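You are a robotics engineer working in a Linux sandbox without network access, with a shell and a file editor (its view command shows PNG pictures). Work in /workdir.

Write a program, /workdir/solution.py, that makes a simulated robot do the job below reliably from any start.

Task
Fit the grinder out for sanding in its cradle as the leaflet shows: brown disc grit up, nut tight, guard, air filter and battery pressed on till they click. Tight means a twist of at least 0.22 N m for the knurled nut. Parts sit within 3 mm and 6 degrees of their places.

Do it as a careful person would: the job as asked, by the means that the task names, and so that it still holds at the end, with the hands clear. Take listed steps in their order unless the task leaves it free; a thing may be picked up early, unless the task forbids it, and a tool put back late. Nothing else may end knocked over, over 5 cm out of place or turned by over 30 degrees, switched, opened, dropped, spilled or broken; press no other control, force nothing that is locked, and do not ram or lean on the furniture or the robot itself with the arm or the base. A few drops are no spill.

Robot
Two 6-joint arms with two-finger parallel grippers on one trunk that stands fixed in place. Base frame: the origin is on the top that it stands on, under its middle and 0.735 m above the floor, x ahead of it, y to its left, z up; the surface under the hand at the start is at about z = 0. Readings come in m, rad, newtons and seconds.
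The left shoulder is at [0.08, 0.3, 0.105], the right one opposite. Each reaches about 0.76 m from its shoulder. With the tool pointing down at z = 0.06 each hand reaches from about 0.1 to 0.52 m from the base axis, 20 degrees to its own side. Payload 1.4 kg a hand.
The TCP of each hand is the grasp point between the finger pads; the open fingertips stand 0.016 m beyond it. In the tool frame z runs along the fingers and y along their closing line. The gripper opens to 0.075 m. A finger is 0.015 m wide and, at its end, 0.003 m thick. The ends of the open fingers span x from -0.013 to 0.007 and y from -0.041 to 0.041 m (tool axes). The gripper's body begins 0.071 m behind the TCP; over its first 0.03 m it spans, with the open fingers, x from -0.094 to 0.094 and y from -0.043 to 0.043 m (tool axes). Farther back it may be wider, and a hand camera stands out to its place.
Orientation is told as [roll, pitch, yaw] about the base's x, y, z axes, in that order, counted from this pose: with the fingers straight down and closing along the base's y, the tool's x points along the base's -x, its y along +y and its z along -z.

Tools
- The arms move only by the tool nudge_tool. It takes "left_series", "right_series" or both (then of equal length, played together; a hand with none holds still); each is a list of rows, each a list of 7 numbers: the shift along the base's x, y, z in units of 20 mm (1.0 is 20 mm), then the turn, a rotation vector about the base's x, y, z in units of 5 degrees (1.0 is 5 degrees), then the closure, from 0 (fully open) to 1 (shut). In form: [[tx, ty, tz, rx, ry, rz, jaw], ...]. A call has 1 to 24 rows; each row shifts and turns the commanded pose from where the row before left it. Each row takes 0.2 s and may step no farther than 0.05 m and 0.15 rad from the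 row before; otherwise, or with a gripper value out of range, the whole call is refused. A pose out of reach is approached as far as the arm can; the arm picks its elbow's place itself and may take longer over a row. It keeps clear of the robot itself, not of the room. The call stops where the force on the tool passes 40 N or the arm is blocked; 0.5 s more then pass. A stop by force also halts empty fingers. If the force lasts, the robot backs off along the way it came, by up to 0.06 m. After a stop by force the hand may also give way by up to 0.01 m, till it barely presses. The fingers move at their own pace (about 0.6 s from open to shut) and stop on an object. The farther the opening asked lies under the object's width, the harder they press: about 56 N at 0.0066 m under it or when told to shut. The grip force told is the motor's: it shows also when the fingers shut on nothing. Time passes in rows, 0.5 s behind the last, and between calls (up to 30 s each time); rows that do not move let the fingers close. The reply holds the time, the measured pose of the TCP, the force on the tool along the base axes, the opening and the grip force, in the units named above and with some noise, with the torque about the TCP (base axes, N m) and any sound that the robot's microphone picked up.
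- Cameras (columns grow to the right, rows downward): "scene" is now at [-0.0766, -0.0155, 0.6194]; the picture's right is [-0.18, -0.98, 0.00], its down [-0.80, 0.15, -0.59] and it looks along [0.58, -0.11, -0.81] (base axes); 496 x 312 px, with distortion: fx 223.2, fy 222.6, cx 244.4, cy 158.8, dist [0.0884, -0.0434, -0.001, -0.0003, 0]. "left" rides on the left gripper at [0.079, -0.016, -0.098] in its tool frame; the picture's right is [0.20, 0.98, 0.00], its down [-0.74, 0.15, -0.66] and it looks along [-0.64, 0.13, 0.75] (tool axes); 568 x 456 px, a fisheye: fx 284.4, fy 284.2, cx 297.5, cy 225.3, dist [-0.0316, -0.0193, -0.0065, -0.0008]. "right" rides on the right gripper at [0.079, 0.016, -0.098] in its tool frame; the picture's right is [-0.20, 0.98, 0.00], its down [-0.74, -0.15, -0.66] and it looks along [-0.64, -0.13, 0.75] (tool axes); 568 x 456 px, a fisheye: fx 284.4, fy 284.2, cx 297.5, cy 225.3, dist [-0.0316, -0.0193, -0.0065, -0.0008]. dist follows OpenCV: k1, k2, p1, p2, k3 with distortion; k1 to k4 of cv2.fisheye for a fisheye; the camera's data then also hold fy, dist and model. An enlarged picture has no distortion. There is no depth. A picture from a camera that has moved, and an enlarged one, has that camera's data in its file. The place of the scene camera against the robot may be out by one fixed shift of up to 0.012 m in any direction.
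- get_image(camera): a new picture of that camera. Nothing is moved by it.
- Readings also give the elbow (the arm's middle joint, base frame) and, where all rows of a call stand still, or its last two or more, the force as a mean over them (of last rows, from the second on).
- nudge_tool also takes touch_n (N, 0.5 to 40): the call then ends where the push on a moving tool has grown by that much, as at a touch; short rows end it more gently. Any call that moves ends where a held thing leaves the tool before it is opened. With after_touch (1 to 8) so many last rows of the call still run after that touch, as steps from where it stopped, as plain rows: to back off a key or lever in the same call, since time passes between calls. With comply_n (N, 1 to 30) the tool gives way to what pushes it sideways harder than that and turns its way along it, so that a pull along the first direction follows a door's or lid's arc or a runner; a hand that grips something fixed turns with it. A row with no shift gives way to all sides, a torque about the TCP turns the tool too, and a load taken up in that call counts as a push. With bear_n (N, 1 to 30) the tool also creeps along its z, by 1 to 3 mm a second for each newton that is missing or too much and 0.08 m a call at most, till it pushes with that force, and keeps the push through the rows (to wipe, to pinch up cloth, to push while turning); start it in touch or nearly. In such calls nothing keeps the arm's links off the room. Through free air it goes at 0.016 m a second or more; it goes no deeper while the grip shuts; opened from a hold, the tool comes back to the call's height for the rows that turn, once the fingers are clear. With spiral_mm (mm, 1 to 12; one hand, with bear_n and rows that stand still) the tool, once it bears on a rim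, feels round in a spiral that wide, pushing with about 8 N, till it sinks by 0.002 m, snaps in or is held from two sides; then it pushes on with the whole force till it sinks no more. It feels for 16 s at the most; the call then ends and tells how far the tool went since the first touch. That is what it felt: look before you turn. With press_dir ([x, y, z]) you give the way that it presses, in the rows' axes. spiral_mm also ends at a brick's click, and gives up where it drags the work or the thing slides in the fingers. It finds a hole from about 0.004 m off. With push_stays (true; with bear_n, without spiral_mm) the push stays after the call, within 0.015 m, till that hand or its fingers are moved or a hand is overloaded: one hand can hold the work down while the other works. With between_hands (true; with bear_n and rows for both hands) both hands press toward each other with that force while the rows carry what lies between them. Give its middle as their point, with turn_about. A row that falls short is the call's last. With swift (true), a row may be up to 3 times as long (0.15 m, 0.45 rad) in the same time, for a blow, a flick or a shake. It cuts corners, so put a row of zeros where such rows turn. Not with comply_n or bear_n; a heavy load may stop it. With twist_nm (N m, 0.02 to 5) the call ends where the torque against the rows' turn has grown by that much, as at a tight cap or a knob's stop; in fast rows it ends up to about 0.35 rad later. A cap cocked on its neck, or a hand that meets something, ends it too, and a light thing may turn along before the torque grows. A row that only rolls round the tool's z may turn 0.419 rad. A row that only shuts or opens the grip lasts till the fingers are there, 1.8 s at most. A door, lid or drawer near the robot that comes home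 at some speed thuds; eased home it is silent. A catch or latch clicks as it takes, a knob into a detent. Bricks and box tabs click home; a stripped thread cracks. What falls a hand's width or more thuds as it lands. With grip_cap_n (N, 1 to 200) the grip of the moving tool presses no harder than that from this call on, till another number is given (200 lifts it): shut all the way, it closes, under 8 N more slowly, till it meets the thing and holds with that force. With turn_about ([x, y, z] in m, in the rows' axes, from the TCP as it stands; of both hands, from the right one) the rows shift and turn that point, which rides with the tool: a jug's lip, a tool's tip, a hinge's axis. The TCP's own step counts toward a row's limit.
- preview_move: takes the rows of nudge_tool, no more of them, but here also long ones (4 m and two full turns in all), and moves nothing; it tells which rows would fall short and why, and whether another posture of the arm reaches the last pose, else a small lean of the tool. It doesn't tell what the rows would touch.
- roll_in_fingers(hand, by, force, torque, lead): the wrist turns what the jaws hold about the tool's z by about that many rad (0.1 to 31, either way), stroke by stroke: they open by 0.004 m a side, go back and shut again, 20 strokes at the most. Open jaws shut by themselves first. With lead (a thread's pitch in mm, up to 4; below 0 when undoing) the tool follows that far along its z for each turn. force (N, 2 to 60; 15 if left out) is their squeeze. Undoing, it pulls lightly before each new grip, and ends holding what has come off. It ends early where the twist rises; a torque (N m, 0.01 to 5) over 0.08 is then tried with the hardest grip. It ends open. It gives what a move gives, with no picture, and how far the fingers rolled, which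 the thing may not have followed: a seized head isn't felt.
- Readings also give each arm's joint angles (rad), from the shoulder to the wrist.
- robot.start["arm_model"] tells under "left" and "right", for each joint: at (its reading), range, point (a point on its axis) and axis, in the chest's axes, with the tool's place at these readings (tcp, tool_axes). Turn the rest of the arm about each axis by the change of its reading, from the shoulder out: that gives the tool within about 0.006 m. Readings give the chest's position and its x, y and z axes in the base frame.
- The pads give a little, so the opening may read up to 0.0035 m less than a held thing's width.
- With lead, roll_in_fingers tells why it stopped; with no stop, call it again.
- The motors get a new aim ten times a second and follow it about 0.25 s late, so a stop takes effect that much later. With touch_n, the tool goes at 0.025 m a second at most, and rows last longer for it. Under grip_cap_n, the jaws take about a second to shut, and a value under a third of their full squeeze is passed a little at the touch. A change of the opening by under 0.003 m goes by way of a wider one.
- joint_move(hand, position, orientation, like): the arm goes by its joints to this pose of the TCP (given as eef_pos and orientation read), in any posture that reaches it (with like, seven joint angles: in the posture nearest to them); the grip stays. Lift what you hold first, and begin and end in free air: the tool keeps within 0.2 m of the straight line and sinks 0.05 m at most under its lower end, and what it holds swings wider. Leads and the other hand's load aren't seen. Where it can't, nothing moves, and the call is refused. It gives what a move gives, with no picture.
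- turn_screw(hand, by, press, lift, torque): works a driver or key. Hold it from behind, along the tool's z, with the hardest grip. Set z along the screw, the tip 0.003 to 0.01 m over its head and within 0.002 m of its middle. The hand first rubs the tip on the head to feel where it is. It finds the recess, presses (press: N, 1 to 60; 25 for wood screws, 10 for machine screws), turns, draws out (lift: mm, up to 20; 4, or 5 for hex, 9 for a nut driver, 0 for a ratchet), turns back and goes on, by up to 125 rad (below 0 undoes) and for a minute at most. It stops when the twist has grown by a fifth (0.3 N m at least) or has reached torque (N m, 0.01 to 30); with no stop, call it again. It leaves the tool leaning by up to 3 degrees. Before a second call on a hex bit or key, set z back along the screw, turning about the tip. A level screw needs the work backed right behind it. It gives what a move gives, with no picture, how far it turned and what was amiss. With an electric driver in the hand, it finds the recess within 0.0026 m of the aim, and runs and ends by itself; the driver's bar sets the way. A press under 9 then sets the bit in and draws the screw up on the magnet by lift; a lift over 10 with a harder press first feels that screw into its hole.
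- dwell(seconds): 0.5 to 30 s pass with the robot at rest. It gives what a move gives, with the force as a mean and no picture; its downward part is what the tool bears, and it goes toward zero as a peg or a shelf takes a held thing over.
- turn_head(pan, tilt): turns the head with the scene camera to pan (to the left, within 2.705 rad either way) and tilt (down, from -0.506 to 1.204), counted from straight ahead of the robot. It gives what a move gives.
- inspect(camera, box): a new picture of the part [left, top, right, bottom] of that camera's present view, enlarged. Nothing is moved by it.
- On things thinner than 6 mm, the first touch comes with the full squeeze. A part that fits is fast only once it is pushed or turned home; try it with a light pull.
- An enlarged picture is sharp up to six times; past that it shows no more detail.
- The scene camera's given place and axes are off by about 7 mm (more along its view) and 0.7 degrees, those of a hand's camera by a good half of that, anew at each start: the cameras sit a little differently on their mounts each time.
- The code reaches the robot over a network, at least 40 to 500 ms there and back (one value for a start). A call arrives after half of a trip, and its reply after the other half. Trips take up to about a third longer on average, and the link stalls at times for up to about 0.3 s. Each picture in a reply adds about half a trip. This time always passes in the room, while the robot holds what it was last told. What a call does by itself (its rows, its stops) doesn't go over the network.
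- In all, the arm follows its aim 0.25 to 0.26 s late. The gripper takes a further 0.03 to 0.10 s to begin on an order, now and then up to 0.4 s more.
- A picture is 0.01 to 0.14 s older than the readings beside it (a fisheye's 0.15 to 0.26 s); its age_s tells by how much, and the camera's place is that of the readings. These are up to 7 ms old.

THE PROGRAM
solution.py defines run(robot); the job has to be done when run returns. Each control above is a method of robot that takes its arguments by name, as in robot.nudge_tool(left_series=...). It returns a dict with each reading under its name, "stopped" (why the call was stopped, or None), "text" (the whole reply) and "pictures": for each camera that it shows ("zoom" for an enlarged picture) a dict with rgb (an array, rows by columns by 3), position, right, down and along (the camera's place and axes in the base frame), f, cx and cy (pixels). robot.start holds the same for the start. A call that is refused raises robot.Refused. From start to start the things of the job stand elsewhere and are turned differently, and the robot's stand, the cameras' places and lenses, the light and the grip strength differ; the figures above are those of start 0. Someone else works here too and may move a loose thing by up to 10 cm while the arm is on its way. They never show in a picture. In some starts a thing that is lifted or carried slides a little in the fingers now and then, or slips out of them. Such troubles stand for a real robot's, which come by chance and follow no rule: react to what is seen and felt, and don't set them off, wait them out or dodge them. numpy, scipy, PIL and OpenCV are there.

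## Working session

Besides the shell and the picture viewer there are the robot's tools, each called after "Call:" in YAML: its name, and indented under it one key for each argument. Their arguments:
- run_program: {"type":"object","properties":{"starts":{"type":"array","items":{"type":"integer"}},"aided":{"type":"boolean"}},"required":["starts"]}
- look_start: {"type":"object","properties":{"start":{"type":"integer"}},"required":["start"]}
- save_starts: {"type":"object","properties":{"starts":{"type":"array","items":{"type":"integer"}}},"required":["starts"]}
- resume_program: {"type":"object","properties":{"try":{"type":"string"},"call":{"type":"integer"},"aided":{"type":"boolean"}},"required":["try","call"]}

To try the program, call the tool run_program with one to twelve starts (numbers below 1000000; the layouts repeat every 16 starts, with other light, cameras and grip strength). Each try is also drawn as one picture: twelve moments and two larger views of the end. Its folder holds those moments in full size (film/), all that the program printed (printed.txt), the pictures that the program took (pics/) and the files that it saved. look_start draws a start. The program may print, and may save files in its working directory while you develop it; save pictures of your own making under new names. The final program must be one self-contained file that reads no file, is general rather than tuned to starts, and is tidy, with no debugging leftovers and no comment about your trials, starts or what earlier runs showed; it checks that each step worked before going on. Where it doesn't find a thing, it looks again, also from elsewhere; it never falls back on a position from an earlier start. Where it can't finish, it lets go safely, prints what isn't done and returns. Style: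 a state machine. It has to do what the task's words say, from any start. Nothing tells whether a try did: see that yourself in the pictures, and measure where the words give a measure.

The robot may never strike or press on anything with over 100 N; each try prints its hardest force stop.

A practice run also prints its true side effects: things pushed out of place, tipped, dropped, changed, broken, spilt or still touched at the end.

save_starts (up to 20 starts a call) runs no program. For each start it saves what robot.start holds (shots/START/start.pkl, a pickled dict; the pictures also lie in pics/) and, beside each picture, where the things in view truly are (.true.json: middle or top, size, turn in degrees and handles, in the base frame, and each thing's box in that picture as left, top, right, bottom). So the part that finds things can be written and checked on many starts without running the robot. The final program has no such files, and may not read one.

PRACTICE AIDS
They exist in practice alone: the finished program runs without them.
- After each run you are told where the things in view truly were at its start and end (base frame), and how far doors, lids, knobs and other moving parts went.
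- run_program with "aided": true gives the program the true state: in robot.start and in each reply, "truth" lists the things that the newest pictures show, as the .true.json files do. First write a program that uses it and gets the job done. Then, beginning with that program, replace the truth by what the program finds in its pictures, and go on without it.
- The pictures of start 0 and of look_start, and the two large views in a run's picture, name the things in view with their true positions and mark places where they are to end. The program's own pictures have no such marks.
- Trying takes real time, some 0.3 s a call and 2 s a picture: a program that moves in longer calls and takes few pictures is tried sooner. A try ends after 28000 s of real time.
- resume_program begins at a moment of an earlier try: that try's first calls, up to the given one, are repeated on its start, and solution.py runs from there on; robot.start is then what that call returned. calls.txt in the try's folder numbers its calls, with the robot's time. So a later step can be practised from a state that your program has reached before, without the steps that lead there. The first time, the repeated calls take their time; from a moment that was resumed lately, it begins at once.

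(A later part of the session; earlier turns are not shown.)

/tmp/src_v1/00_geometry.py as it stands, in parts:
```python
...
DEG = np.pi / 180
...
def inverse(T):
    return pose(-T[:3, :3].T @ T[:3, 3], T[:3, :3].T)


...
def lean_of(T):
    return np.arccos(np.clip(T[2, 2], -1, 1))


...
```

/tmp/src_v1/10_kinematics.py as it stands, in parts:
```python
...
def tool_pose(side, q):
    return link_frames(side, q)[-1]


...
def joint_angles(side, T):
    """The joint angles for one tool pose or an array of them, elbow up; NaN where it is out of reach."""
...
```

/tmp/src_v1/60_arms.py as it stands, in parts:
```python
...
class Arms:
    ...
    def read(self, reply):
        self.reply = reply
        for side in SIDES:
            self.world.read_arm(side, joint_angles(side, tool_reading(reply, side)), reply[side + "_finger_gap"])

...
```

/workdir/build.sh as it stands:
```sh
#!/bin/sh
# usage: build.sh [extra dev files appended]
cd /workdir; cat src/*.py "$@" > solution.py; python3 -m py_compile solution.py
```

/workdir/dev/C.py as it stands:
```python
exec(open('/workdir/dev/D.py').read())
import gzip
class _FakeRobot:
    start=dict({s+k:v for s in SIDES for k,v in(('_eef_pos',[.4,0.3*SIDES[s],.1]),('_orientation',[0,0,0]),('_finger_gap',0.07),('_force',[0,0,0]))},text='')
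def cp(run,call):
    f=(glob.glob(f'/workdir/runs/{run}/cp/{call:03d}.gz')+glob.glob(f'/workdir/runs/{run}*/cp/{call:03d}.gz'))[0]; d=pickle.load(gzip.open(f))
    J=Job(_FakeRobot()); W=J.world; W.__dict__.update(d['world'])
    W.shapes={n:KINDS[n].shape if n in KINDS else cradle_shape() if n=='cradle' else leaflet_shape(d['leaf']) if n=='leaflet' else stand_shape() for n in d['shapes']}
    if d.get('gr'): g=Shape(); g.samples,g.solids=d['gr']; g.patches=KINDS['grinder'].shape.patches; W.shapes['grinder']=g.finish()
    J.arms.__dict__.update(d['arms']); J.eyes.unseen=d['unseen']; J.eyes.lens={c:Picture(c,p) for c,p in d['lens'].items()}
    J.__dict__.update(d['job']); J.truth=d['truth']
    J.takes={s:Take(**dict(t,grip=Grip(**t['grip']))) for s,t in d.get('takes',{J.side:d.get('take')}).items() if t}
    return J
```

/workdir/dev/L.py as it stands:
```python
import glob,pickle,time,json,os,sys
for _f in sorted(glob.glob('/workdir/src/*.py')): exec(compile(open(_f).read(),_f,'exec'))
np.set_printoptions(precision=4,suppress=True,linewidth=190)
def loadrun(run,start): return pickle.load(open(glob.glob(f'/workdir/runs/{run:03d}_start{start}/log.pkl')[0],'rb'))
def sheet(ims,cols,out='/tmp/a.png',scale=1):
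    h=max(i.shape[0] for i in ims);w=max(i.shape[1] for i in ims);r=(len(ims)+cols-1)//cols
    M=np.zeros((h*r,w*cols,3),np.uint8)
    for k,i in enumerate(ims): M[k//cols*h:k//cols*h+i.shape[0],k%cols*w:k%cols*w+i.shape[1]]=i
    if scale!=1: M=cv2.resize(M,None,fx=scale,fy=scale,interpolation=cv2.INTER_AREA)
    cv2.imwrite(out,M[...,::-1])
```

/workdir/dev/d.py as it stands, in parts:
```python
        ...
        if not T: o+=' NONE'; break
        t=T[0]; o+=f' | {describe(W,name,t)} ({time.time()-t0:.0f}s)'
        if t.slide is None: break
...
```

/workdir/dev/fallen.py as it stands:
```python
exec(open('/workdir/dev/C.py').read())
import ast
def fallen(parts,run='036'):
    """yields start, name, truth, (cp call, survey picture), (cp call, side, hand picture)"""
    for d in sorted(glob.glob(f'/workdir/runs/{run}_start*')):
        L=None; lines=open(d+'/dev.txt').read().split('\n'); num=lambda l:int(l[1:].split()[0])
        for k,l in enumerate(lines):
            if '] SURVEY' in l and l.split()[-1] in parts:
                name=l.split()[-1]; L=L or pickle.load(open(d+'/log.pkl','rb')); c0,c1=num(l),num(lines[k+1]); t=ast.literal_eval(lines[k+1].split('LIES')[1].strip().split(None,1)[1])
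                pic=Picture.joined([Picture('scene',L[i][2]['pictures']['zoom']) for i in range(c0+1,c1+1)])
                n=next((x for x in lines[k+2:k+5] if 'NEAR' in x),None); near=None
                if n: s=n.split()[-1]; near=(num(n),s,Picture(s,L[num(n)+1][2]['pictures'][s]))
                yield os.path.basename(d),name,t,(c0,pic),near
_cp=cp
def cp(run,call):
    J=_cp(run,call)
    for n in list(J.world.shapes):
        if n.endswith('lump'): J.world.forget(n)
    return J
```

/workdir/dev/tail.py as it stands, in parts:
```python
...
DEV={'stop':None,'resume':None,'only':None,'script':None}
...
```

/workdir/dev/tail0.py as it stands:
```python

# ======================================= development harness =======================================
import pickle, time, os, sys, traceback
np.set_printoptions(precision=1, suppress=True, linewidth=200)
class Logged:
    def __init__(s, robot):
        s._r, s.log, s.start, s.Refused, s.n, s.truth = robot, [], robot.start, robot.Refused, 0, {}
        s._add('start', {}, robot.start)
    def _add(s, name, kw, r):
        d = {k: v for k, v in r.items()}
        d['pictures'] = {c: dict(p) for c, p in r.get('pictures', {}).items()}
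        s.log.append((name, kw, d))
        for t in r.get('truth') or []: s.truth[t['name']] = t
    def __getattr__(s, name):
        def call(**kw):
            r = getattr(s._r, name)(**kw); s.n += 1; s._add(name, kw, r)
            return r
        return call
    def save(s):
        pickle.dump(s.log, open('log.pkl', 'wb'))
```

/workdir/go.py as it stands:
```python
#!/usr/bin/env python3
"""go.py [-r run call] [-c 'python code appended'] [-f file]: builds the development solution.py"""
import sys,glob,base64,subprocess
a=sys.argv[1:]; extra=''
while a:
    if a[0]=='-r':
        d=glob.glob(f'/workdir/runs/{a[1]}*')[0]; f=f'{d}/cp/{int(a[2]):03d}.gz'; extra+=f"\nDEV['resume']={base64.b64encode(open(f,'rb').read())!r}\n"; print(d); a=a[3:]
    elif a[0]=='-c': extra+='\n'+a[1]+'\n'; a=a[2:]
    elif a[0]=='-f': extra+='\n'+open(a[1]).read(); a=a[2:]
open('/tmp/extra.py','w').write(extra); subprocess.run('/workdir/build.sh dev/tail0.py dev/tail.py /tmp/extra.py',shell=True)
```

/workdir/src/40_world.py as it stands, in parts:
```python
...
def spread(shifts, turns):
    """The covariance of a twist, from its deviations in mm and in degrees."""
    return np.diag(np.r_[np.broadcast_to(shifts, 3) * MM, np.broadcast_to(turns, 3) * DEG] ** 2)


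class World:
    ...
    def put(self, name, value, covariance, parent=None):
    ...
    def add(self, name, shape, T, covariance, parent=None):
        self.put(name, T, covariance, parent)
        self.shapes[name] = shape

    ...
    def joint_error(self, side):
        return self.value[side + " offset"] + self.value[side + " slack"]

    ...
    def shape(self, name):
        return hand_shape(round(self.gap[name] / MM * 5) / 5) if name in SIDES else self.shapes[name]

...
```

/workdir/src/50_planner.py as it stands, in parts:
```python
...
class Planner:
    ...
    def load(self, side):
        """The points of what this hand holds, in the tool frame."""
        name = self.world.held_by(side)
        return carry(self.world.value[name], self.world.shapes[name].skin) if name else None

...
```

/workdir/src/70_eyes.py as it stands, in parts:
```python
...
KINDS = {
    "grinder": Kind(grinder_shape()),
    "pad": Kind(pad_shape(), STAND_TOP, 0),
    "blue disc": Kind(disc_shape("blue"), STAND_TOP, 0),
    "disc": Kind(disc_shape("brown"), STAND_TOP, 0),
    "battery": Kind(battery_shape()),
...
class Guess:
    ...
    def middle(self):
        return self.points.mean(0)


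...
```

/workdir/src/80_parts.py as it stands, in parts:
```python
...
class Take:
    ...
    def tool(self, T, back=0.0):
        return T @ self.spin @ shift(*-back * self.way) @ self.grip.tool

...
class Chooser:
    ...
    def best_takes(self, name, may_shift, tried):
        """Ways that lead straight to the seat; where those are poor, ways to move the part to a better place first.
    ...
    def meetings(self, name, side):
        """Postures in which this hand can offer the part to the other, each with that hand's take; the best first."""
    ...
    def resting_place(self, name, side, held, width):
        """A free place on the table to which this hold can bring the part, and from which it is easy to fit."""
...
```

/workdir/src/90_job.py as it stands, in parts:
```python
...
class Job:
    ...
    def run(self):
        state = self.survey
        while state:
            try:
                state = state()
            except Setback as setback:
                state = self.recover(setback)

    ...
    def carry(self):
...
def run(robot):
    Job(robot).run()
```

```bash
cd /workdir && ls /tmp/found | tr '\n' ' '; cat dev/D.py; cat > /tmp/t.py <<'E'
exec(open('/workdir/dev/fallen.py').read())
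np.set_printoptions(precision=0)
for f in sorted(glob.glob('/tmp/found/*')):
    b=os.path.basename(f); run='_'.join(b.split('_')[:2]); name=b.split('_')[2]
    if name not in sys.argv[1].split(','): continue
    c,T=pickle.load(open(f,'rb')); J=cp(run,c); W=J.world
    W.add(name,KINDS[name].shape,T,spread(1,1)); t0=time.time()
    takes=J.chooser.best_takes(name,True,[])
    o=f"{run[-2:]} {name} at {carry(T,KINDS[name].shape.middle[None])[0]*1000} lean {lean_of(T)/DEG:.0f}: {len(takes)} takes"
    if takes:
        t=takes[0]; o+=f" best {t.score:.2f} {t.side} direct {t.direct} rim {t.grip.on_rim} hole {t.grip.in_hole} slide {t.slide is not None} w {t.grip.width*1000:.0f} ({time.time()-t0:.0f}s)"
        if not t.direct and t.slide is None:
            t0=time.time(); W.joints[t.side]=joint_angles(t.side,t.tool(T))-W.joint_error(t.side); W.put(name,inverse(t.grip.held),spread(1,1),t.side); W.gap[t.side]=t.grip.width
            place=None if KINDS[name].level else J.chooser.resting_place(name,t.side,t.grip.held,t.grip.width)
            o+=f" | place {None if place is None else place[:2,3]*1000}"
            if place is None:
                m=next(J.chooser.meetings(name,t.side),None); o+=f" meet {None if m is None else (round(m[1].ease,2),m[1].direct,tool_pose(t.side,m[0])[:3,3]*1000)}"
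            o+=f" ({time.time()-t0:.0f}s)"
    print(o,flush=True)
E
(OMP_NUM_THREADS=1 timeout 550 python3 /tmp/t.py guard,flange,pad > /tmp/o1 2>&1 &  OMP_NUM_THREADS=1 timeout 550 python3 /tmp/t.py disc,nut,filter,battery > /tmp/o2 2>&1; wait); cat /tmp/o1 /tmp/o2
```

```text
036_start33_disc 036_start33_filter 036_start33_nut 036_start44_filter 036_start44_nut 036_start44_pad 036_start45_disc 036_start45_filter 036_start45_nut 036_start46_pad 036_start47_disc 036_start47_filter 036_start47_nut 036_start47_pad 036_start48_disc 036_start48_pad 036_start49_disc 036_start49_filter 036_start49_nut 036_start49_pad 036_start51_disc 036_start51_filter 036_start51_nut 036_start51_pad 036_start52_filter 036_start52_nut 036_start52_pad 036_start53_disc 036_start53_filter 036_start54_disc 036_start54_filter 036_start54_nut exec(open('/workdir/dev/L.py').read())
TN={'guard':'black guard','flange':'steel flange','nut':'knurled nut','pad':'red backing pad','disc':'brown sanding disc','blue disc':'blue sanding disc','filter':'orange air filter','battery':'battery pack'}
def survey(s):
    L=loadrun(7 if s<24 else 8,s); tr={}
    for n,k,d in L:
        for t in d.get('truth') or []: tr[t['name']]=t
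    W=World(); last=[d for n,k,d in L if 'left_eef_pos' in d][-1]
    for h in SIDES: W.read_arm(h,joint_angles(h,tool_reading(last,h)),last[h+'_finger_gap'])
    Z=[d['pictures']['zoom'] for n,k,d in L if n=='inspect']; pic=Picture.joined([Picture('scene',z) for z in Z])
    W.put('scene camera',camera_pose(Z[0]),spread((6,6,12),0.6))
    return W,pic,tr
def true_pose(tr,k):
    t=tr[TN[k]]; return shift(*t['centre'][:2],t['foot_top_z'][0])@turn(2,t['yaw']*DEG)@shift({'guard':-.0095,'battery':-.002}.get(k,0))
def overlay(W,pic,names,im=None,col=(0,255,0)):
    im=pic.rgb.copy() if im is None else im
    for n in names:
        T=W.relative(n,pic.camera+' camera')[0]
        u=pic.edges_of(W.shape(n),T,W.hider(W.eye(pic.camera),(n,),pic.camera))[0]
        for p in u: cv2.circle(im,tuple(int(round(v*16)) for v in p),12,col,-1,cv2.LINE_AA,4)
    return im
def crop(W,pic,im,X,r=70,k=3):
    u=pic.project(carry(inverse(W.eye(pic.camera)),np.array([X])))[0].astype(int)
    return cv2.resize(np.pad(im,((r,r),(r,r),(0,0)))[u[1]:u[1]+2*r,u[0]:u[0]+2*r],None,fx=k,fy=k,interpolation=cv2.INTER_CUBIC)
def layout(s,done=()):
    W,pic,tr=survey(s); W.joints={h:PARK.copy() for h in SIDES}
    for n in 'left','right': pass
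    E=Eyes(None,W); X,shown=E.in_view(pic,TABLE[::3,::3]); E.find_leaflet(pic,pic.colour_layers(X[shown])['white'])
    g=tr['cordless grinder']['centre']; G=shift(0.36,g[1]+0.096)@turn(2,-np.pi/2); C=spread(1,1)
    W.add('grinder',KINDS['grinder'].shape,G,C); W.add('cradle',cradle_shape(),G,C)
    for k in TN:
        T=true_pose(tr,k); W.add(k,KINDS[k].shape,T,C)
        if KINDS[k].level: W.add(k+' stand',stand_shape(),shift(*T[:2,3]),C)
    return W
def describe(W,name,t):
    T=t.tool(W.pose(name)); z=T[:3,2]; x=T[:3,0]
    tilt=np.arccos(-z[2])/DEG; head=np.arctan2(*(z[1::-1] if tilt>1 else -x[1::-1]))/DEG
    return f"{t.side[0]} h{head:.0f} t{tilt:.0f}{'v' if t.way[2]==-1 else ''}{'' if t.direct else ' S'} {t.score:.2f}"
44 pad at [370. 263.  42.] lean 57: 331 takes best 0.69 left direct True rim True hole False slide False w 8 (4s)
46 pad at [452. -80.  13.] lean 11: 3 takes best 0.20 left direct False rim False hole True slide False w 45 (5s) | place None meet (np.float64(0.84), True, array([351.,  63., 163.])) (3s)
47 pad at [269. -29.  19.] lean 171: 380 takes best 0.34 left direct False rim False hole False slide False w 36 (4s) | place None meet (np.float64(0.83), True, array([234., -61., 151.])) (3s)
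48 pad at [156. 171.   9.] lean 0: 39 takes best 0.43 right direct False rim False hole True slide False w 45 (3s) | place None meet (np.float64(0.84), True, array([248.,  19., 176.])) (4s)
49 pad at [270. 195.  42.] lean 136: 92 takes best 0.76 left direct True rim True hole False slide False w 8 (3s)
51 pad at [236. 147.  11.] lean 175: 258 takes best 0.34 left direct False rim False hole False slide False w 36 (3s) | place None meet (np.float64(0.83), True, array([234., -61., 151.])) (3s)
52 pad at [201. 124.   9.] lean 180: 309 takes best 0.34 left direct False rim False hole False slide False w 36 (3s) | place None meet (np.float64(0.83), True, array([234., -61., 151.])) (3s)
33 disc at [318. 293.  22.] lean 167: 29 takes best 0.58 left direct True rim True hole False slide False w 1 (3s)
33 filter at [  75. -150.   22.] lean 0: 8 takes best 0.58 left direct False rim False hole False slide False w 42 (0s) | place [180. -40.] (1s)
33 nut at [ 232. -141.   17.] lean 89: 2 takes best 0.77 right direct True rim False hole False slide False w 40 (1s)
44 filter at [ 425. -273.   22.] lean 0: 12 takes best 0.84 right direct True rim False hole False slide False w 57 (0s)
44 nut at [260. -21.   6.] lean 5: 25 takes best 1.30 left direct True rim False hole False slide False w 40 (1s)
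45 disc at [465. 163.  10.] lean 171: 21 takes best 0.46 left direct False rim False hole True slide False w 45 (4s) | place None meet None (6s)
45 filter at [482.  20.  22.] lean 0: 11 takes best 0.50 right direct False rim False hole False slide False w 42 (0s) | place [ 380. -280.] (1s)
45 nut at [ 401. -228.    7.] lean 180: 228 takes best 0.76 right direct False rim False hole False slide False w 40 (2s) | place None meet (np.float64(1.0), True, array([232.,  12., 143.])) (2s)
47 disc at [370.   2.  13.] lean 4: 52 takes best 0.46 left direct False rim False hole True slide False w 45 (3s) | place None meet (np.float64(1.0), True, array([311.,  45., 149.])) (3s)
47 filter at [ 132. -296.   23.] lean 95: 0 takes
47 nut at [ 318. -432.    7.] lean 0: 83 takes best 1.30 right direct True rim False hole False slide False w 40 (1s)
48 disc at [467.  84.   7.] lean 9: 12 takes best 0.42 left direct False rim False hole True slide False w 45 (3s) | place None meet (np.float64(1.0), True, array([296.,  46., 164.])) (3s)
49 disc at [436. 188.  30.] lean 38: 93 takes best 1.30 left direct True rim True hole False slide False w 1 (3s)
49 filter at [264. -14.  22.] lean 180: 61 takes best 0.76 left direct False rim False hole False slide False w 42 (1s) | place None meet (np.float64(1.0), True, array([ 309., -101.,  264.])) (2s)
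49 nut at [ 362. -229.   17.] lean 92: 82 takes best 0.76 right direct False rim False hole False slide False w 40 (1s) | place None meet (np.float64(1.0), True, array([368.,   7., 218.])) (2s)
51 disc at [416. 185.  32.] lean 39: 138 takes best 1.00 left direct True rim True hole False slide False w 1 (3s)
51 filter at [177. -58.  22.] lean 180: 57 takes best 0.76 left direct False rim False hole False slide False w 57 (1s) | place None meet (np.float64(1.0), True, array([275.,  74., 267.])) (1s)
51 nut at [479.  14.   2.] lean 8: 12 takes best 0.99 right direct False rim False hole True slide True w 0 (17s)
52 filter at [ 529. -321.   22.] lean 0: 8 takes best 0.81 right direct True rim False hole False slide False w 57 (0s)
52 nut at [ 323. -296.    7.] lean 0: 63 takes best 1.28 right direct True rim False hole False slide False w 40 (1s)
53 disc at [405. 215.  35.] lean 44: 146 takes best 1.02 left direct True rim True hole False slide False w 1 (3s)
53 filter at [293. 483.  13.] lean 176: 35 takes best 0.76 left direct False rim False hole False slide False w 57 (1s) | place None meet (np.float64(1.0), True, array([275.,  74., 267.])) (1s)
54 disc at [470. 229.  19.] lean 27: 73 takes best 0.95 left direct True rim True hole False slide False w 1 (3s)
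54 filter at [ 71. -33.  22.] lean 180: 5 takes best 0.76 left direct False rim False hole False slide False w 42 (1s) | place None meet (np.float64(1.0), True, array([327., -49., 279.])) (1s)
54 nut at [ 257. -129.    7.] lean 0: 90 takes best 1.27 right direct True rim False hole False slide False w 40 (1s)
```

```bash
cd /workdir && ./go.py -c "DEV['skip']=1; DEV['setbacks']=7"
```

```text
(no output)
```

Call:
run_program:
  starts: [55,56,57,58,59,60,61,62,63,64,65,66]
  aided: true

```text
start 55: the program ran to its end; ended at 949 s after 267 calls; force stops 1, the hardest at 45 N; side effects: none; picture: runs/037_start55/film.png
truly, at the start (base frame, m): steel flange middle [0.346, 0.186, 0.004], turned -5.0 degrees; red backing pad middle [0.28, 0.24, 0.069], turned -90.0 degrees; brown sanding disc middle [0.42, 0.24, 0.061], turned -90.0 degrees; black guard middle [0.256, -0.306, 0.027], turned 89.0 degrees; knurled nut middle [0.492, -0.063, 0.007], turned 174.0 degrees; orange air filter middle [0.261, -0.116, 0.022], turned -46.0 degrees; battery pack middle [0.393, -0.411, 0.05], turned 170.0 degrees; blue sanding disc middle [0.36, 0.37, 0.061], turned -90.0 degrees; cordless grinder middle [0.411, -0.006, 0.096], turned -90.0 degrees; torch middle [0.67, 0.44, 0.022], turned -102.0 degrees; lid middle [0.67, -0.47, 0.153], turned -80.0 degrees; penetrating oil can middle [0.67, -0.47, 0.081], turned -80.0 degrees; leaflet middle [0.647, -0.002, 0.133], turned -90.0 degrees
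truly, at the end (base frame, m): orange air filter middle [0.261, -0.116, 0.022], turned -46.0 degrees; battery pack middle [0.393, -0.411, 0.05], turned 170.0 degrees; cordless grinder middle [0.41, -0.007, 0.096], turned -90.0 degrees; lid middle [0.67, -0.47, 0.153], turned -80.0 degrees; penetrating oil can middle [0.67, -0.47, 0.081], turned -80.0 degrees
Setback: the steel flange is no longer where it was.
Setback: the steel flange has less room than it seemed.
Setback: the backing pad is no longer where it was.
Setback: the pad was not found.
Setback: the pad was not found.
Setback: the pad was not found.

start 56: the program ran to its end; ended at 1279 s after 531 calls; force stops 0; side effects: none; picture: runs/037_start56/film.png
truly, at the start (base frame, m): steel flange middle [0.245, 0.145, 0.004], turned -68.0 degrees; red backing pad middle [0.28, 0.24, 0.069], turned -90.0 degrees; brown sanding disc middle [0.42, 0.24, 0.061], turned -90.0 degrees; black guard middle [0.256, -0.237, 0.027], turned -147.0 degrees; knurled nut middle [0.486, 0.088, 0.007], turned 169.0 degrees; orange air filter middle [0.385, -0.252, 0.022], turned 146.0 degrees; battery pack middle [0.515, -0.236, 0.05], turned 176.0 degrees; blue sanding disc middle [0.36, 0.37, 0.061], turned -90.0 degrees; cordless grinder middle [0.411, -0.006, 0.096], turned -90.0 degrees; torch middle [0.67, 0.44, 0.022], turned -102.0 degrees; lid middle [0.67, -0.47, 0.153], turned -80.0 degrees; penetrating oil can middle [0.67, -0.47, 0.081], turned -80.0 degrees; leaflet middle [0.661, -0.019, 0.133], turned -89.0 degrees
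truly, at the end (base frame, m): red backing pad middle [0.359, 0.091, 0.143], turned -92.0 degrees; brown sanding disc middle [0.359, 0.091, 0.153], turned -136.0 degrees; black guard middle [0.36, 0.08, 0.132], turned -90.0 degrees; knurled nut middle [0.36, 0.091, 0.16], turned 109.0 degrees; orange air filter middle [0.359, -0.061, 0.08], turned -90.0 degrees; battery pack middle [0.359, -0.151, 0.078], turned -90.0 degrees; blue sanding disc middle [0.36, 0.37, 0.061], turned -90.0 degrees; lid middle [0.67, -0.47, 0.153], turned -80.0 degrees; penetrating oil can middle [0.67, -0.47, 0.081], turned -80.0 degrees
The grinder is fitted out for sanding.

start 57: the program ran to its end; ended at 1111 s after 413 calls; force stops 0; side effects: none; picture: runs/037_start57/film.png
truly, at the start (base frame, m): steel flange middle [0.44, 0.08, 0.004], turned 91.0 degrees; red backing pad middle [0.28, 0.24, 0.069], turned -90.0 degrees; brown sanding disc middle [0.42, 0.24, 0.061], turned -90.0 degrees; black guard middle [0.198, -0.321, 0.027], turned -17.0 degrees; knurled nut middle [0.433, -0.199, 0.007], turned -1.0 degrees; orange air filter middle [0.325, -0.329, 0.022], turned 101.0 degrees; battery pack middle [0.259, -0.05, 0.05], turned 61.0 degrees; blue sanding disc middle [0.36, 0.37, 0.061], turned -90.0 degrees; cordless grinder middle [0.411, -0.006, 0.096], turned -90.0 degrees; torch middle [0.67, 0.44, 0.022], turned -102.0 degrees; lid middle [0.67, -0.47, 0.153], turned -80.0 degrees; penetrating oil can middle [0.67, -0.47, 0.081], turned -80.0 degrees; leaflet middle [0.646, -0.03, 0.133], turned -93.0 degrees
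truly, at the end (base frame, m): red backing pad middle [0.358, 0.091, 0.143], turned -94.0 degrees; brown sanding disc middle [0.358, 0.091, 0.153], turned -137.0 degrees; black guard middle [0.359, 0.08, 0.132], turned -90.0 degrees; knurled nut middle [0.359, 0.091, 0.16], turned -58.0 degrees; orange air filter middle [0.359, -0.061, 0.08], turned -90.0 degrees; battery pack middle [0.359, -0.15, 0.078], turned -89.0 degrees; blue sanding disc middle [0.36, 0.37, 0.061], turned -90.0 degrees; lid middle [0.67, -0.47, 0.153], turned -80.0 degrees; penetrating oil can middle [0.67, -0.47, 0.081], turned -80.0 degrees
Setback: the knurled nut is no longer where it was.
The grinder is fitted out for sanding.

start 58: the program ran to its end; ended at 1111 s after 406 calls; force stops 0; side effects: none; picture: runs/037_start58/film.png
truly, at the start (base frame, m): steel flange middle [0.16, 0.165, 0.004], turned -163.0 degrees; red backing pad middle [0.28, 0.34, 0.069], turned -90.0 degrees; brown sanding disc middle [0.42, 0.34, 0.061], turned -90.0 degrees; black guard middle [0.084, -0.142, 0.027], turned -138.0 degrees; knurled nut middle [0.453, 0.198, 0.007], turned 120.0 degrees; orange air filter middle [0.262, -0.087, 0.022], turned -127.0 degrees; battery pack middle [0.43, -0.123, 0.05], turned 140.0 degrees; blue sanding disc middle [0.36, 0.47, 0.061], turned -90.0 degrees; cordless grinder middle [0.411, 0.094, 0.096], turned -90.0 degrees; lid middle [0.67, -0.37, 0.153], turned -80.0 degrees; penetrating oil can middle [0.67, -0.37, 0.081], turned -80.0 degrees; torch middle [0.67, 0.54, 0.022], turned -102.0 degrees; leaflet middle [0.643, 0.0, 0.133], turned -89.0 degrees
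truly, at the end (base frame, m): steel flange middle [0.358, 0.191, 0.13], turned 38.0 degrees; red backing pad middle [0.358, 0.192, 0.143], turned -93.0 degrees; brown sanding disc middle [0.358, 0.191, 0.153], turned -121.0 degrees; black guard middle [0.359, 0.18, 0.132], turned -90.0 degrees; knurled nut middle [0.359, 0.191, 0.16], turned 122.0 degrees; orange air filter middle [0.359, 0.039, 0.08], turned -90.0 degrees; battery pack middle [0.359, -0.051, 0.078], turned -90.0 degrees; blue sanding disc middle [0.36, 0.47, 0.061], turned -90.0 degrees; lid middle [0.67, -0.37, 0.153], turned -80.0 degrees
Setback: the guard is no longer where it was.
The grinder is fitted out for sanding.

start 59: the program ran to its end; ended at 1010 s after 412 calls; force stops 0; side effects: none; picture: runs/037_start59/film.png
truly, at the start (base frame, m): steel flange middle [0.296, -0.198, 0.004], turned 159.0 degrees; red backing pad middle [0.28, 0.29, 0.069], turned -90.0 degrees; brown sanding disc middle [0.42, 0.29, 0.061], turned -90.0 degrees; black guard middle [0.213, -0.313, 0.027], turned 72.0 degrees; knurled nut middle [0.21, 0.049, 0.007], turned -42.0 degrees; orange air filter middle [0.217, -0.164, 0.022], turned -76.0 degrees; battery pack middle [0.476, -0.143, 0.05], turned -49.0 degrees; blue sanding disc middle [0.36, 0.42, 0.061], turned -90.0 degrees; cordless grinder middle [0.411, 0.044, 0.096], turned -90.0 degrees; lid middle [0.67, -0.42, 0.153], turned -80.0 degrees; penetrating oil can middle [0.67, -0.42, 0.081], turned -80.0 degrees; torch middle [0.67, 0.49, 0.022], turned -102.0 degrees; leaflet middle [0.635, 0.014, 0.133], turned -92.0 degrees
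truly, at the end (base frame, m): red backing pad middle [0.358, 0.142, 0.143], turned -105.0 degrees; brown sanding disc middle [0.358, 0.141, 0.153], turned -137.0 degrees; black guard middle [0.359, 0.13, 0.132], turned -90.0 degrees; knurled nut middle [0.359, 0.141, 0.16], turned -116.0 degrees; orange air filter middle [0.359, -0.011, 0.08], turned -90.0 degrees; battery pack middle [0.359, -0.1, 0.078], turned -90.0 degrees; blue sanding disc middle [0.36, 0.42, 0.061], turned -90.0 degrees; lid middle [0.67, -0.42, 0.153], turned -80.0 degrees; penetrating oil can middle [0.67, -0.42, 0.081], turned -80.0 degrees
Setback: the air filter is no longer where it was.
The grinder is fitted out for sanding.

start 60: the program ran to its end; ended at 896 s after 366 calls; force stops 0; side effects: none; picture: runs/037_start60/film.png
truly, at the start (base frame, m): steel flange middle [0.097, 0.07, 0.004], turned -26.0 degrees; red backing pad middle [0.28, 0.24, 0.069], turned -90.0 degrees; brown sanding disc middle [0.42, 0.24, 0.061], turned -90.0 degrees; black guard middle [0.28, -0.272, 0.027], turned 137.0 degrees; knurled nut middle [0.272, -0.019, 0.007], turned 124.0 degrees; orange air filter middle [0.417, -0.274, 0.022], turned -17.0 degrees; battery pack middle [0.503, -0.194, 0.05], turned -141.0 degrees; blue sanding disc middle [0.36, 0.37, 0.061], turned -90.0 degrees; cordless grinder middle [0.411, -0.006, 0.096], turned -90.0 degrees; torch middle [0.67, 0.44, 0.022], turned -102.0 degrees; lid middle [0.67, -0.47, 0.153], turned -80.0 degrees; penetrating oil can middle [0.67, -0.47, 0.081], turned -80.0 degrees; leaflet middle [0.658, -0.048, 0.133], turned -89.0 degrees
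truly, at the end (base frame, m): red backing pad middle [0.358, 0.091, 0.143], turned -95.0 degrees; brown sanding disc middle [0.358, 0.092, 0.153], turned -134.0 degrees; black guard middle [0.359, 0.08, 0.132], turned -90.0 degrees; knurled nut middle [0.359, 0.091, 0.16], turned 51.0 degrees; orange air filter middle [0.359, -0.061, 0.08], turned 90.0 degrees; battery pack middle [0.359, -0.15, 0.078], turned -90.0 degrees; blue sanding disc middle [0.36, 0.37, 0.061], turned -90.0 degrees; lid middle [0.67, -0.47, 0.153], turned -80.0 degrees
The grinder is fitted out for sanding.

start 61: the program ran to its end; ended at 1498 s after 626 calls; force stops 0; side effects: none; picture: runs/037_start61/film.png
truly, at the start (base frame, m): steel flange middle [0.173, 0.08, 0.004], turned -133.0 degrees; red backing pad middle [0.28, 0.24, 0.069], turned -90.0 degrees; brown sanding disc middle [0.42, 0.24, 0.061], turned -90.0 degrees; black guard middle [0.134, -0.172, 0.027], turned -97.0 degrees; knurled nut middle [0.356, -0.3, 0.007], turned 121.0 degrees; orange air filter middle [0.457, -0.182, 0.022], turned 104.0 degrees; battery pack middle [0.234, -0.042, 0.05], turned 46.0 degrees; blue sanding disc middle [0.36, 0.37, 0.061], turned -90.0 degrees; cordless grinder middle [0.411, -0.006, 0.096], turned -90.0 degrees; torch middle [0.67, 0.44, 0.022], turned -102.0 degrees; lid middle [0.67, -0.47, 0.153], turned -80.0 degrees; penetrating oil can middle [0.67, -0.47, 0.081], turned -80.0 degrees; leaflet middle [0.646, 0.069, 0.133], turned -85.0 degrees
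truly, at the end (base frame, m): red backing pad middle [0.358, 0.091, 0.143], turned -91.0 degrees; brown sanding disc middle [0.358, 0.091, 0.153], turned -134.0 degrees; black guard middle [0.358, 0.08, 0.132], turned -89.0 degrees; knurled nut middle [0.358, 0.091, 0.16], turned 159.0 degrees; orange air filter middle [0.36, -0.061, 0.08], turned 90.0 degrees; battery pack middle [0.361, -0.151, 0.078], turned -89.0 degrees; blue sanding disc middle [0.36, 0.37, 0.061], turned -90.0 degrees; lid middle [0.67, -0.47, 0.153], turned -80.0 degrees
Setback: the fingers missed the steel flange.
Setback: the battery is not in the hand.
The grinder is fitted out for sanding.

start 62: the program ran to its end; ended at 1012 s after 382 calls; force stops 0; side effects: none; picture: runs/037_start62/film.png
truly, at the start (base frame, m): steel flange middle [0.327, 0.106, 0.004], turned 154.0 degrees; red backing pad middle [0.28, 0.04, 0.069], turned -90.0 degrees; brown sanding disc middle [0.42, 0.04, 0.061], turned -90.0 degrees; black guard middle [0.12, -0.499, 0.027], turned -108.0 degrees; knurled nut middle [0.308, -0.49, 0.007], turned -45.0 degrees; orange air filter middle [0.172, -0.166, 0.022], turned -70.0 degrees; battery pack middle [0.491, -0.495, 0.05], turned 96.0 degrees; blue sanding disc middle [0.36, 0.17, 0.061], turned -90.0 degrees; torch middle [0.67, 0.24, 0.022], turned -102.0 degrees
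truly, at the end (base frame, m): steel flange middle [0.359, -0.111, 0.13], turned -172.0 degrees; red backing pad middle [0.359, -0.11, 0.143], turned -91.0 degrees; brown sanding disc middle [0.359, -0.11, 0.153], turned -27.0 degrees; black guard middle [0.36, -0.122, 0.132], turned -90.0 degrees; knurled nut middle [0.36, -0.11, 0.16], turned -29.0 degrees; orange air filter middle [0.359, -0.262, 0.08], turned 89.0 degrees; battery pack middle [0.359, -0.352, 0.078], turned -89.0 degrees; cordless grinder middle [0.41, -0.207, 0.096], turned -90.0 degrees; blue sanding disc middle [0.36, 0.17, 0.061], turned -90.0 degrees; lid middle [0.67, -0.67, 0.153], turned -80.0 degrees
Setback: the steel flange is no longer where it was.
The grinder is fitted out for sanding.

start 63: the program ran to its end; ended at 893 s after 349 calls; force stops 0; side effects: none; picture: runs/037_start63/film.png
truly, at the start (base frame, m): steel flange middle [0.202, -0.085, 0.004], turned -5.0 degrees; red backing pad middle [0.28, 0.04, 0.069], turned -90.0 degrees; brown sanding disc middle [0.42, 0.04, 0.061], turned -90.0 degrees; black guard middle [0.154, -0.553, 0.027], turned -124.0 degrees; knurled nut middle [0.315, -0.44, 0.007], turned 158.0 degrees; orange air filter middle [0.173, -0.379, 0.022], turned 148.0 degrees; battery pack middle [0.434, -0.576, 0.05], turned -59.0 degrees; blue sanding disc middle [0.36, 0.17, 0.061], turned -90.0 degrees; torch middle [0.67, 0.24, 0.022], turned -102.0 degrees
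truly, at the end (base frame, m): red backing pad middle [0.359, -0.11, 0.143], turned -88.0 degrees; brown sanding disc middle [0.358, -0.109, 0.153], turned -42.0 degrees; black guard middle [0.359, -0.121, 0.132], turned -90.0 degrees; knurled nut middle [0.359, -0.11, 0.16], turned 159.0 degrees; orange air filter middle [0.359, -0.262, 0.08], turned 90.0 degrees; battery pack middle [0.359, -0.351, 0.078], turned -90.0 degrees; cordless grinder middle [0.41, -0.206, 0.096], turned -90.0 degrees; blue sanding disc middle [0.36, 0.17, 0.061], turned -90.0 degrees; lid middle [0.67, -0.67, 0.153], turned -80.0 degrees
Setback: the battery has less room than it seemed.
The grinder is fitted out for sanding.

start 64: the program ran to its end; ended at 1052 s after 380 calls; force stops 0; side effects: none; picture: runs/037_start64/film.png
truly, at the start (base frame, m): steel flange middle [0.204, 0.011, 0.004], turned 80.0 degrees; red backing pad middle [0.28, 0.14, 0.069], turned -90.0 degrees; brown sanding disc middle [0.42, 0.14, 0.061], turned -90.0 degrees; black guard middle [0.282, -0.467, 0.027], turned 73.0 degrees; knurled nut middle [0.416, 0.071, 0.007], turned -121.0 degrees; orange air filter middle [0.123, -0.175, 0.022], turned 45.0 degrees; battery pack middle [0.272, -0.17, 0.05], turned -176.0 degrees; blue sanding disc middle [0.36, 0.27, 0.061], turned -90.0 degrees; cordless grinder middle [0.411, -0.106, 0.096], turned -90.0 degrees; torch middle [0.67, 0.34, 0.022], turned -102.0 degrees; leaflet middle [0.66, -0.058, 0.133], turned -89.0 degrees; lid middle [0.67, -0.57, 0.153], turned -80.0 degrees; penetrating oil can middle [0.67, -0.57, 0.081], turned -80.0 degrees
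truly, at the end (base frame, m): steel flange middle [0.358, -0.009, 0.13], turned 12.0 degrees; red backing pad middle [0.358, -0.009, 0.143], turned -56.0 degrees; brown sanding disc middle [0.358, -0.009, 0.153], turned -127.0 degrees; black guard middle [0.359, -0.02, 0.132], turned -90.0 degrees; knurled nut middle [0.359, -0.009, 0.16], turned -137.0 degrees; orange air filter middle [0.359, -0.161, 0.08], turned -90.0 degrees; battery pack middle [0.359, -0.25, 0.078], turned -90.0 degrees; blue sanding disc middle [0.36, 0.27, 0.061], turned -90.0 degrees; lid middle [0.67, -0.57, 0.153], turned -80.0 degrees
Setback: the guard is no longer where it was.
Setback: the knurled nut is no longer where it was.
The grinder is fitted out for sanding.

start 65: the program ran to its end; ended at 3629 s after 1275 calls; force stops 0; side effects: none; picture: runs/037_start65/film.png
truly, at the start (base frame, m): steel flange middle [0.276, 0.173, 0.004], turned 78.0 degrees; red backing pad middle [0.28, 0.24, 0.069], turned -90.0 degrees; brown sanding disc middle [0.42, 0.24, 0.061], turned -90.0 degrees; black guard middle [0.193, -0.317, 0.027], turned -173.0 degrees; knurled nut middle [0.316, -0.274, 0.007], turned 83.0 degrees; orange air filter middle [0.197, -0.071, 0.022], turned 14.0 degrees; battery pack middle [0.512, -0.333, 0.05], turned 126.0 degrees; blue sanding disc middle [0.36, 0.37, 0.061], turned -90.0 degrees; cordless grinder middle [0.411, -0.006, 0.096], turned -90.0 degrees; torch middle [0.67, 0.44, 0.022], turned -102.0 degrees; leaflet middle [0.631, 0.068, 0.133], turned -94.0 degrees; lid middle [0.67, -0.47, 0.153], turned -80.0 degrees; penetrating oil can middle [0.67, -0.47, 0.081], turned -80.0 degrees
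truly, at the end (base frame, m): red backing pad middle [0.359, 0.092, 0.143], turned -166.0 degrees; brown sanding disc middle [0.359, 0.092, 0.153], turned -61.0 degrees; black guard middle [0.359, 0.08, 0.132], turned -90.0 degrees; knurled nut middle [0.359, 0.092, 0.16], turned 65.0 degrees; orange air filter middle [0.359, -0.061, 0.08], turned 90.0 degrees; battery pack middle [0.359, -0.151, 0.078], turned -90.0 degrees; blue sanding disc middle [0.36, 0.37, 0.061], turned -90.0 degrees; lid middle [0.67, -0.47, 0.153], turned -80.0 degrees
Setback: the nut does not run down.
Setback: the nut does not run down.
Setback: the nut does not run down.
Setback: the nut does not run down.
Setback: the nut does not run down.
Setback: the nut does not run down.
Setback: the nut does not run down.
Setback: the nut does not run down.
The grinder is fitted out for sanding.

start 66: the program ran to its end; ended at 913 s after 371 calls; force stops 0; side effects: none; picture: runs/037_start66/film.png
truly, at the start (base frame, m): steel flange middle [0.266, -0.083, 0.004], turned -161.0 degrees; red backing pad middle [0.28, 0.24, 0.069], turned -90.0 degrees; brown sanding disc middle [0.42, 0.24, 0.061], turned -90.0 degrees; black guard middle [0.259, -0.251, 0.027], turned -76.0 degrees; knurled nut middle [0.465, 0.019, 0.007], turned 35.0 degrees; orange air filter middle [0.257, 0.081, 0.022], turned 110.0 degrees; battery pack middle [0.512, -0.233, 0.05], turned 68.0 degrees; blue sanding disc middle [0.36, 0.37, 0.061], turned -90.0 degrees; cordless grinder middle [0.411, -0.006, 0.096], turned -90.0 degrees; torch middle [0.67, 0.44, 0.022], turned -102.0 degrees; lid middle [0.67, -0.47, 0.153], turned -80.0 degrees; penetrating oil can middle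 [0.67, -0.47, 0.081], turned -80.0 degrees; leaflet middle [0.636, 0.059, 0.133], turned -85.0 degrees
truly, at the end (base frame, m): red backing pad middle [0.358, 0.09, 0.143], turned -92.0 degrees; brown sanding disc middle [0.358, 0.091, 0.153], turned -135.0 degrees; black guard middle [0.359, 0.079, 0.132], turned -90.0 degrees; knurled nut middle [0.359, 0.09, 0.16], turned -40.0 degrees; orange air filter middle [0.359, -0.062, 0.08], turned -90.0 degrees; battery pack middle [0.359, -0.151, 0.078], turned -90.0 degrees; blue sanding disc middle [0.36, 0.37, 0.061], turned -90.0 degrees; lid middle [0.67, -0.47, 0.153], turned -80.0 degrees; penetrating oil can middle [0.67, -0.47, 0.081], turned -80.0 degrees
The grinder is fitted out for sanding.
```

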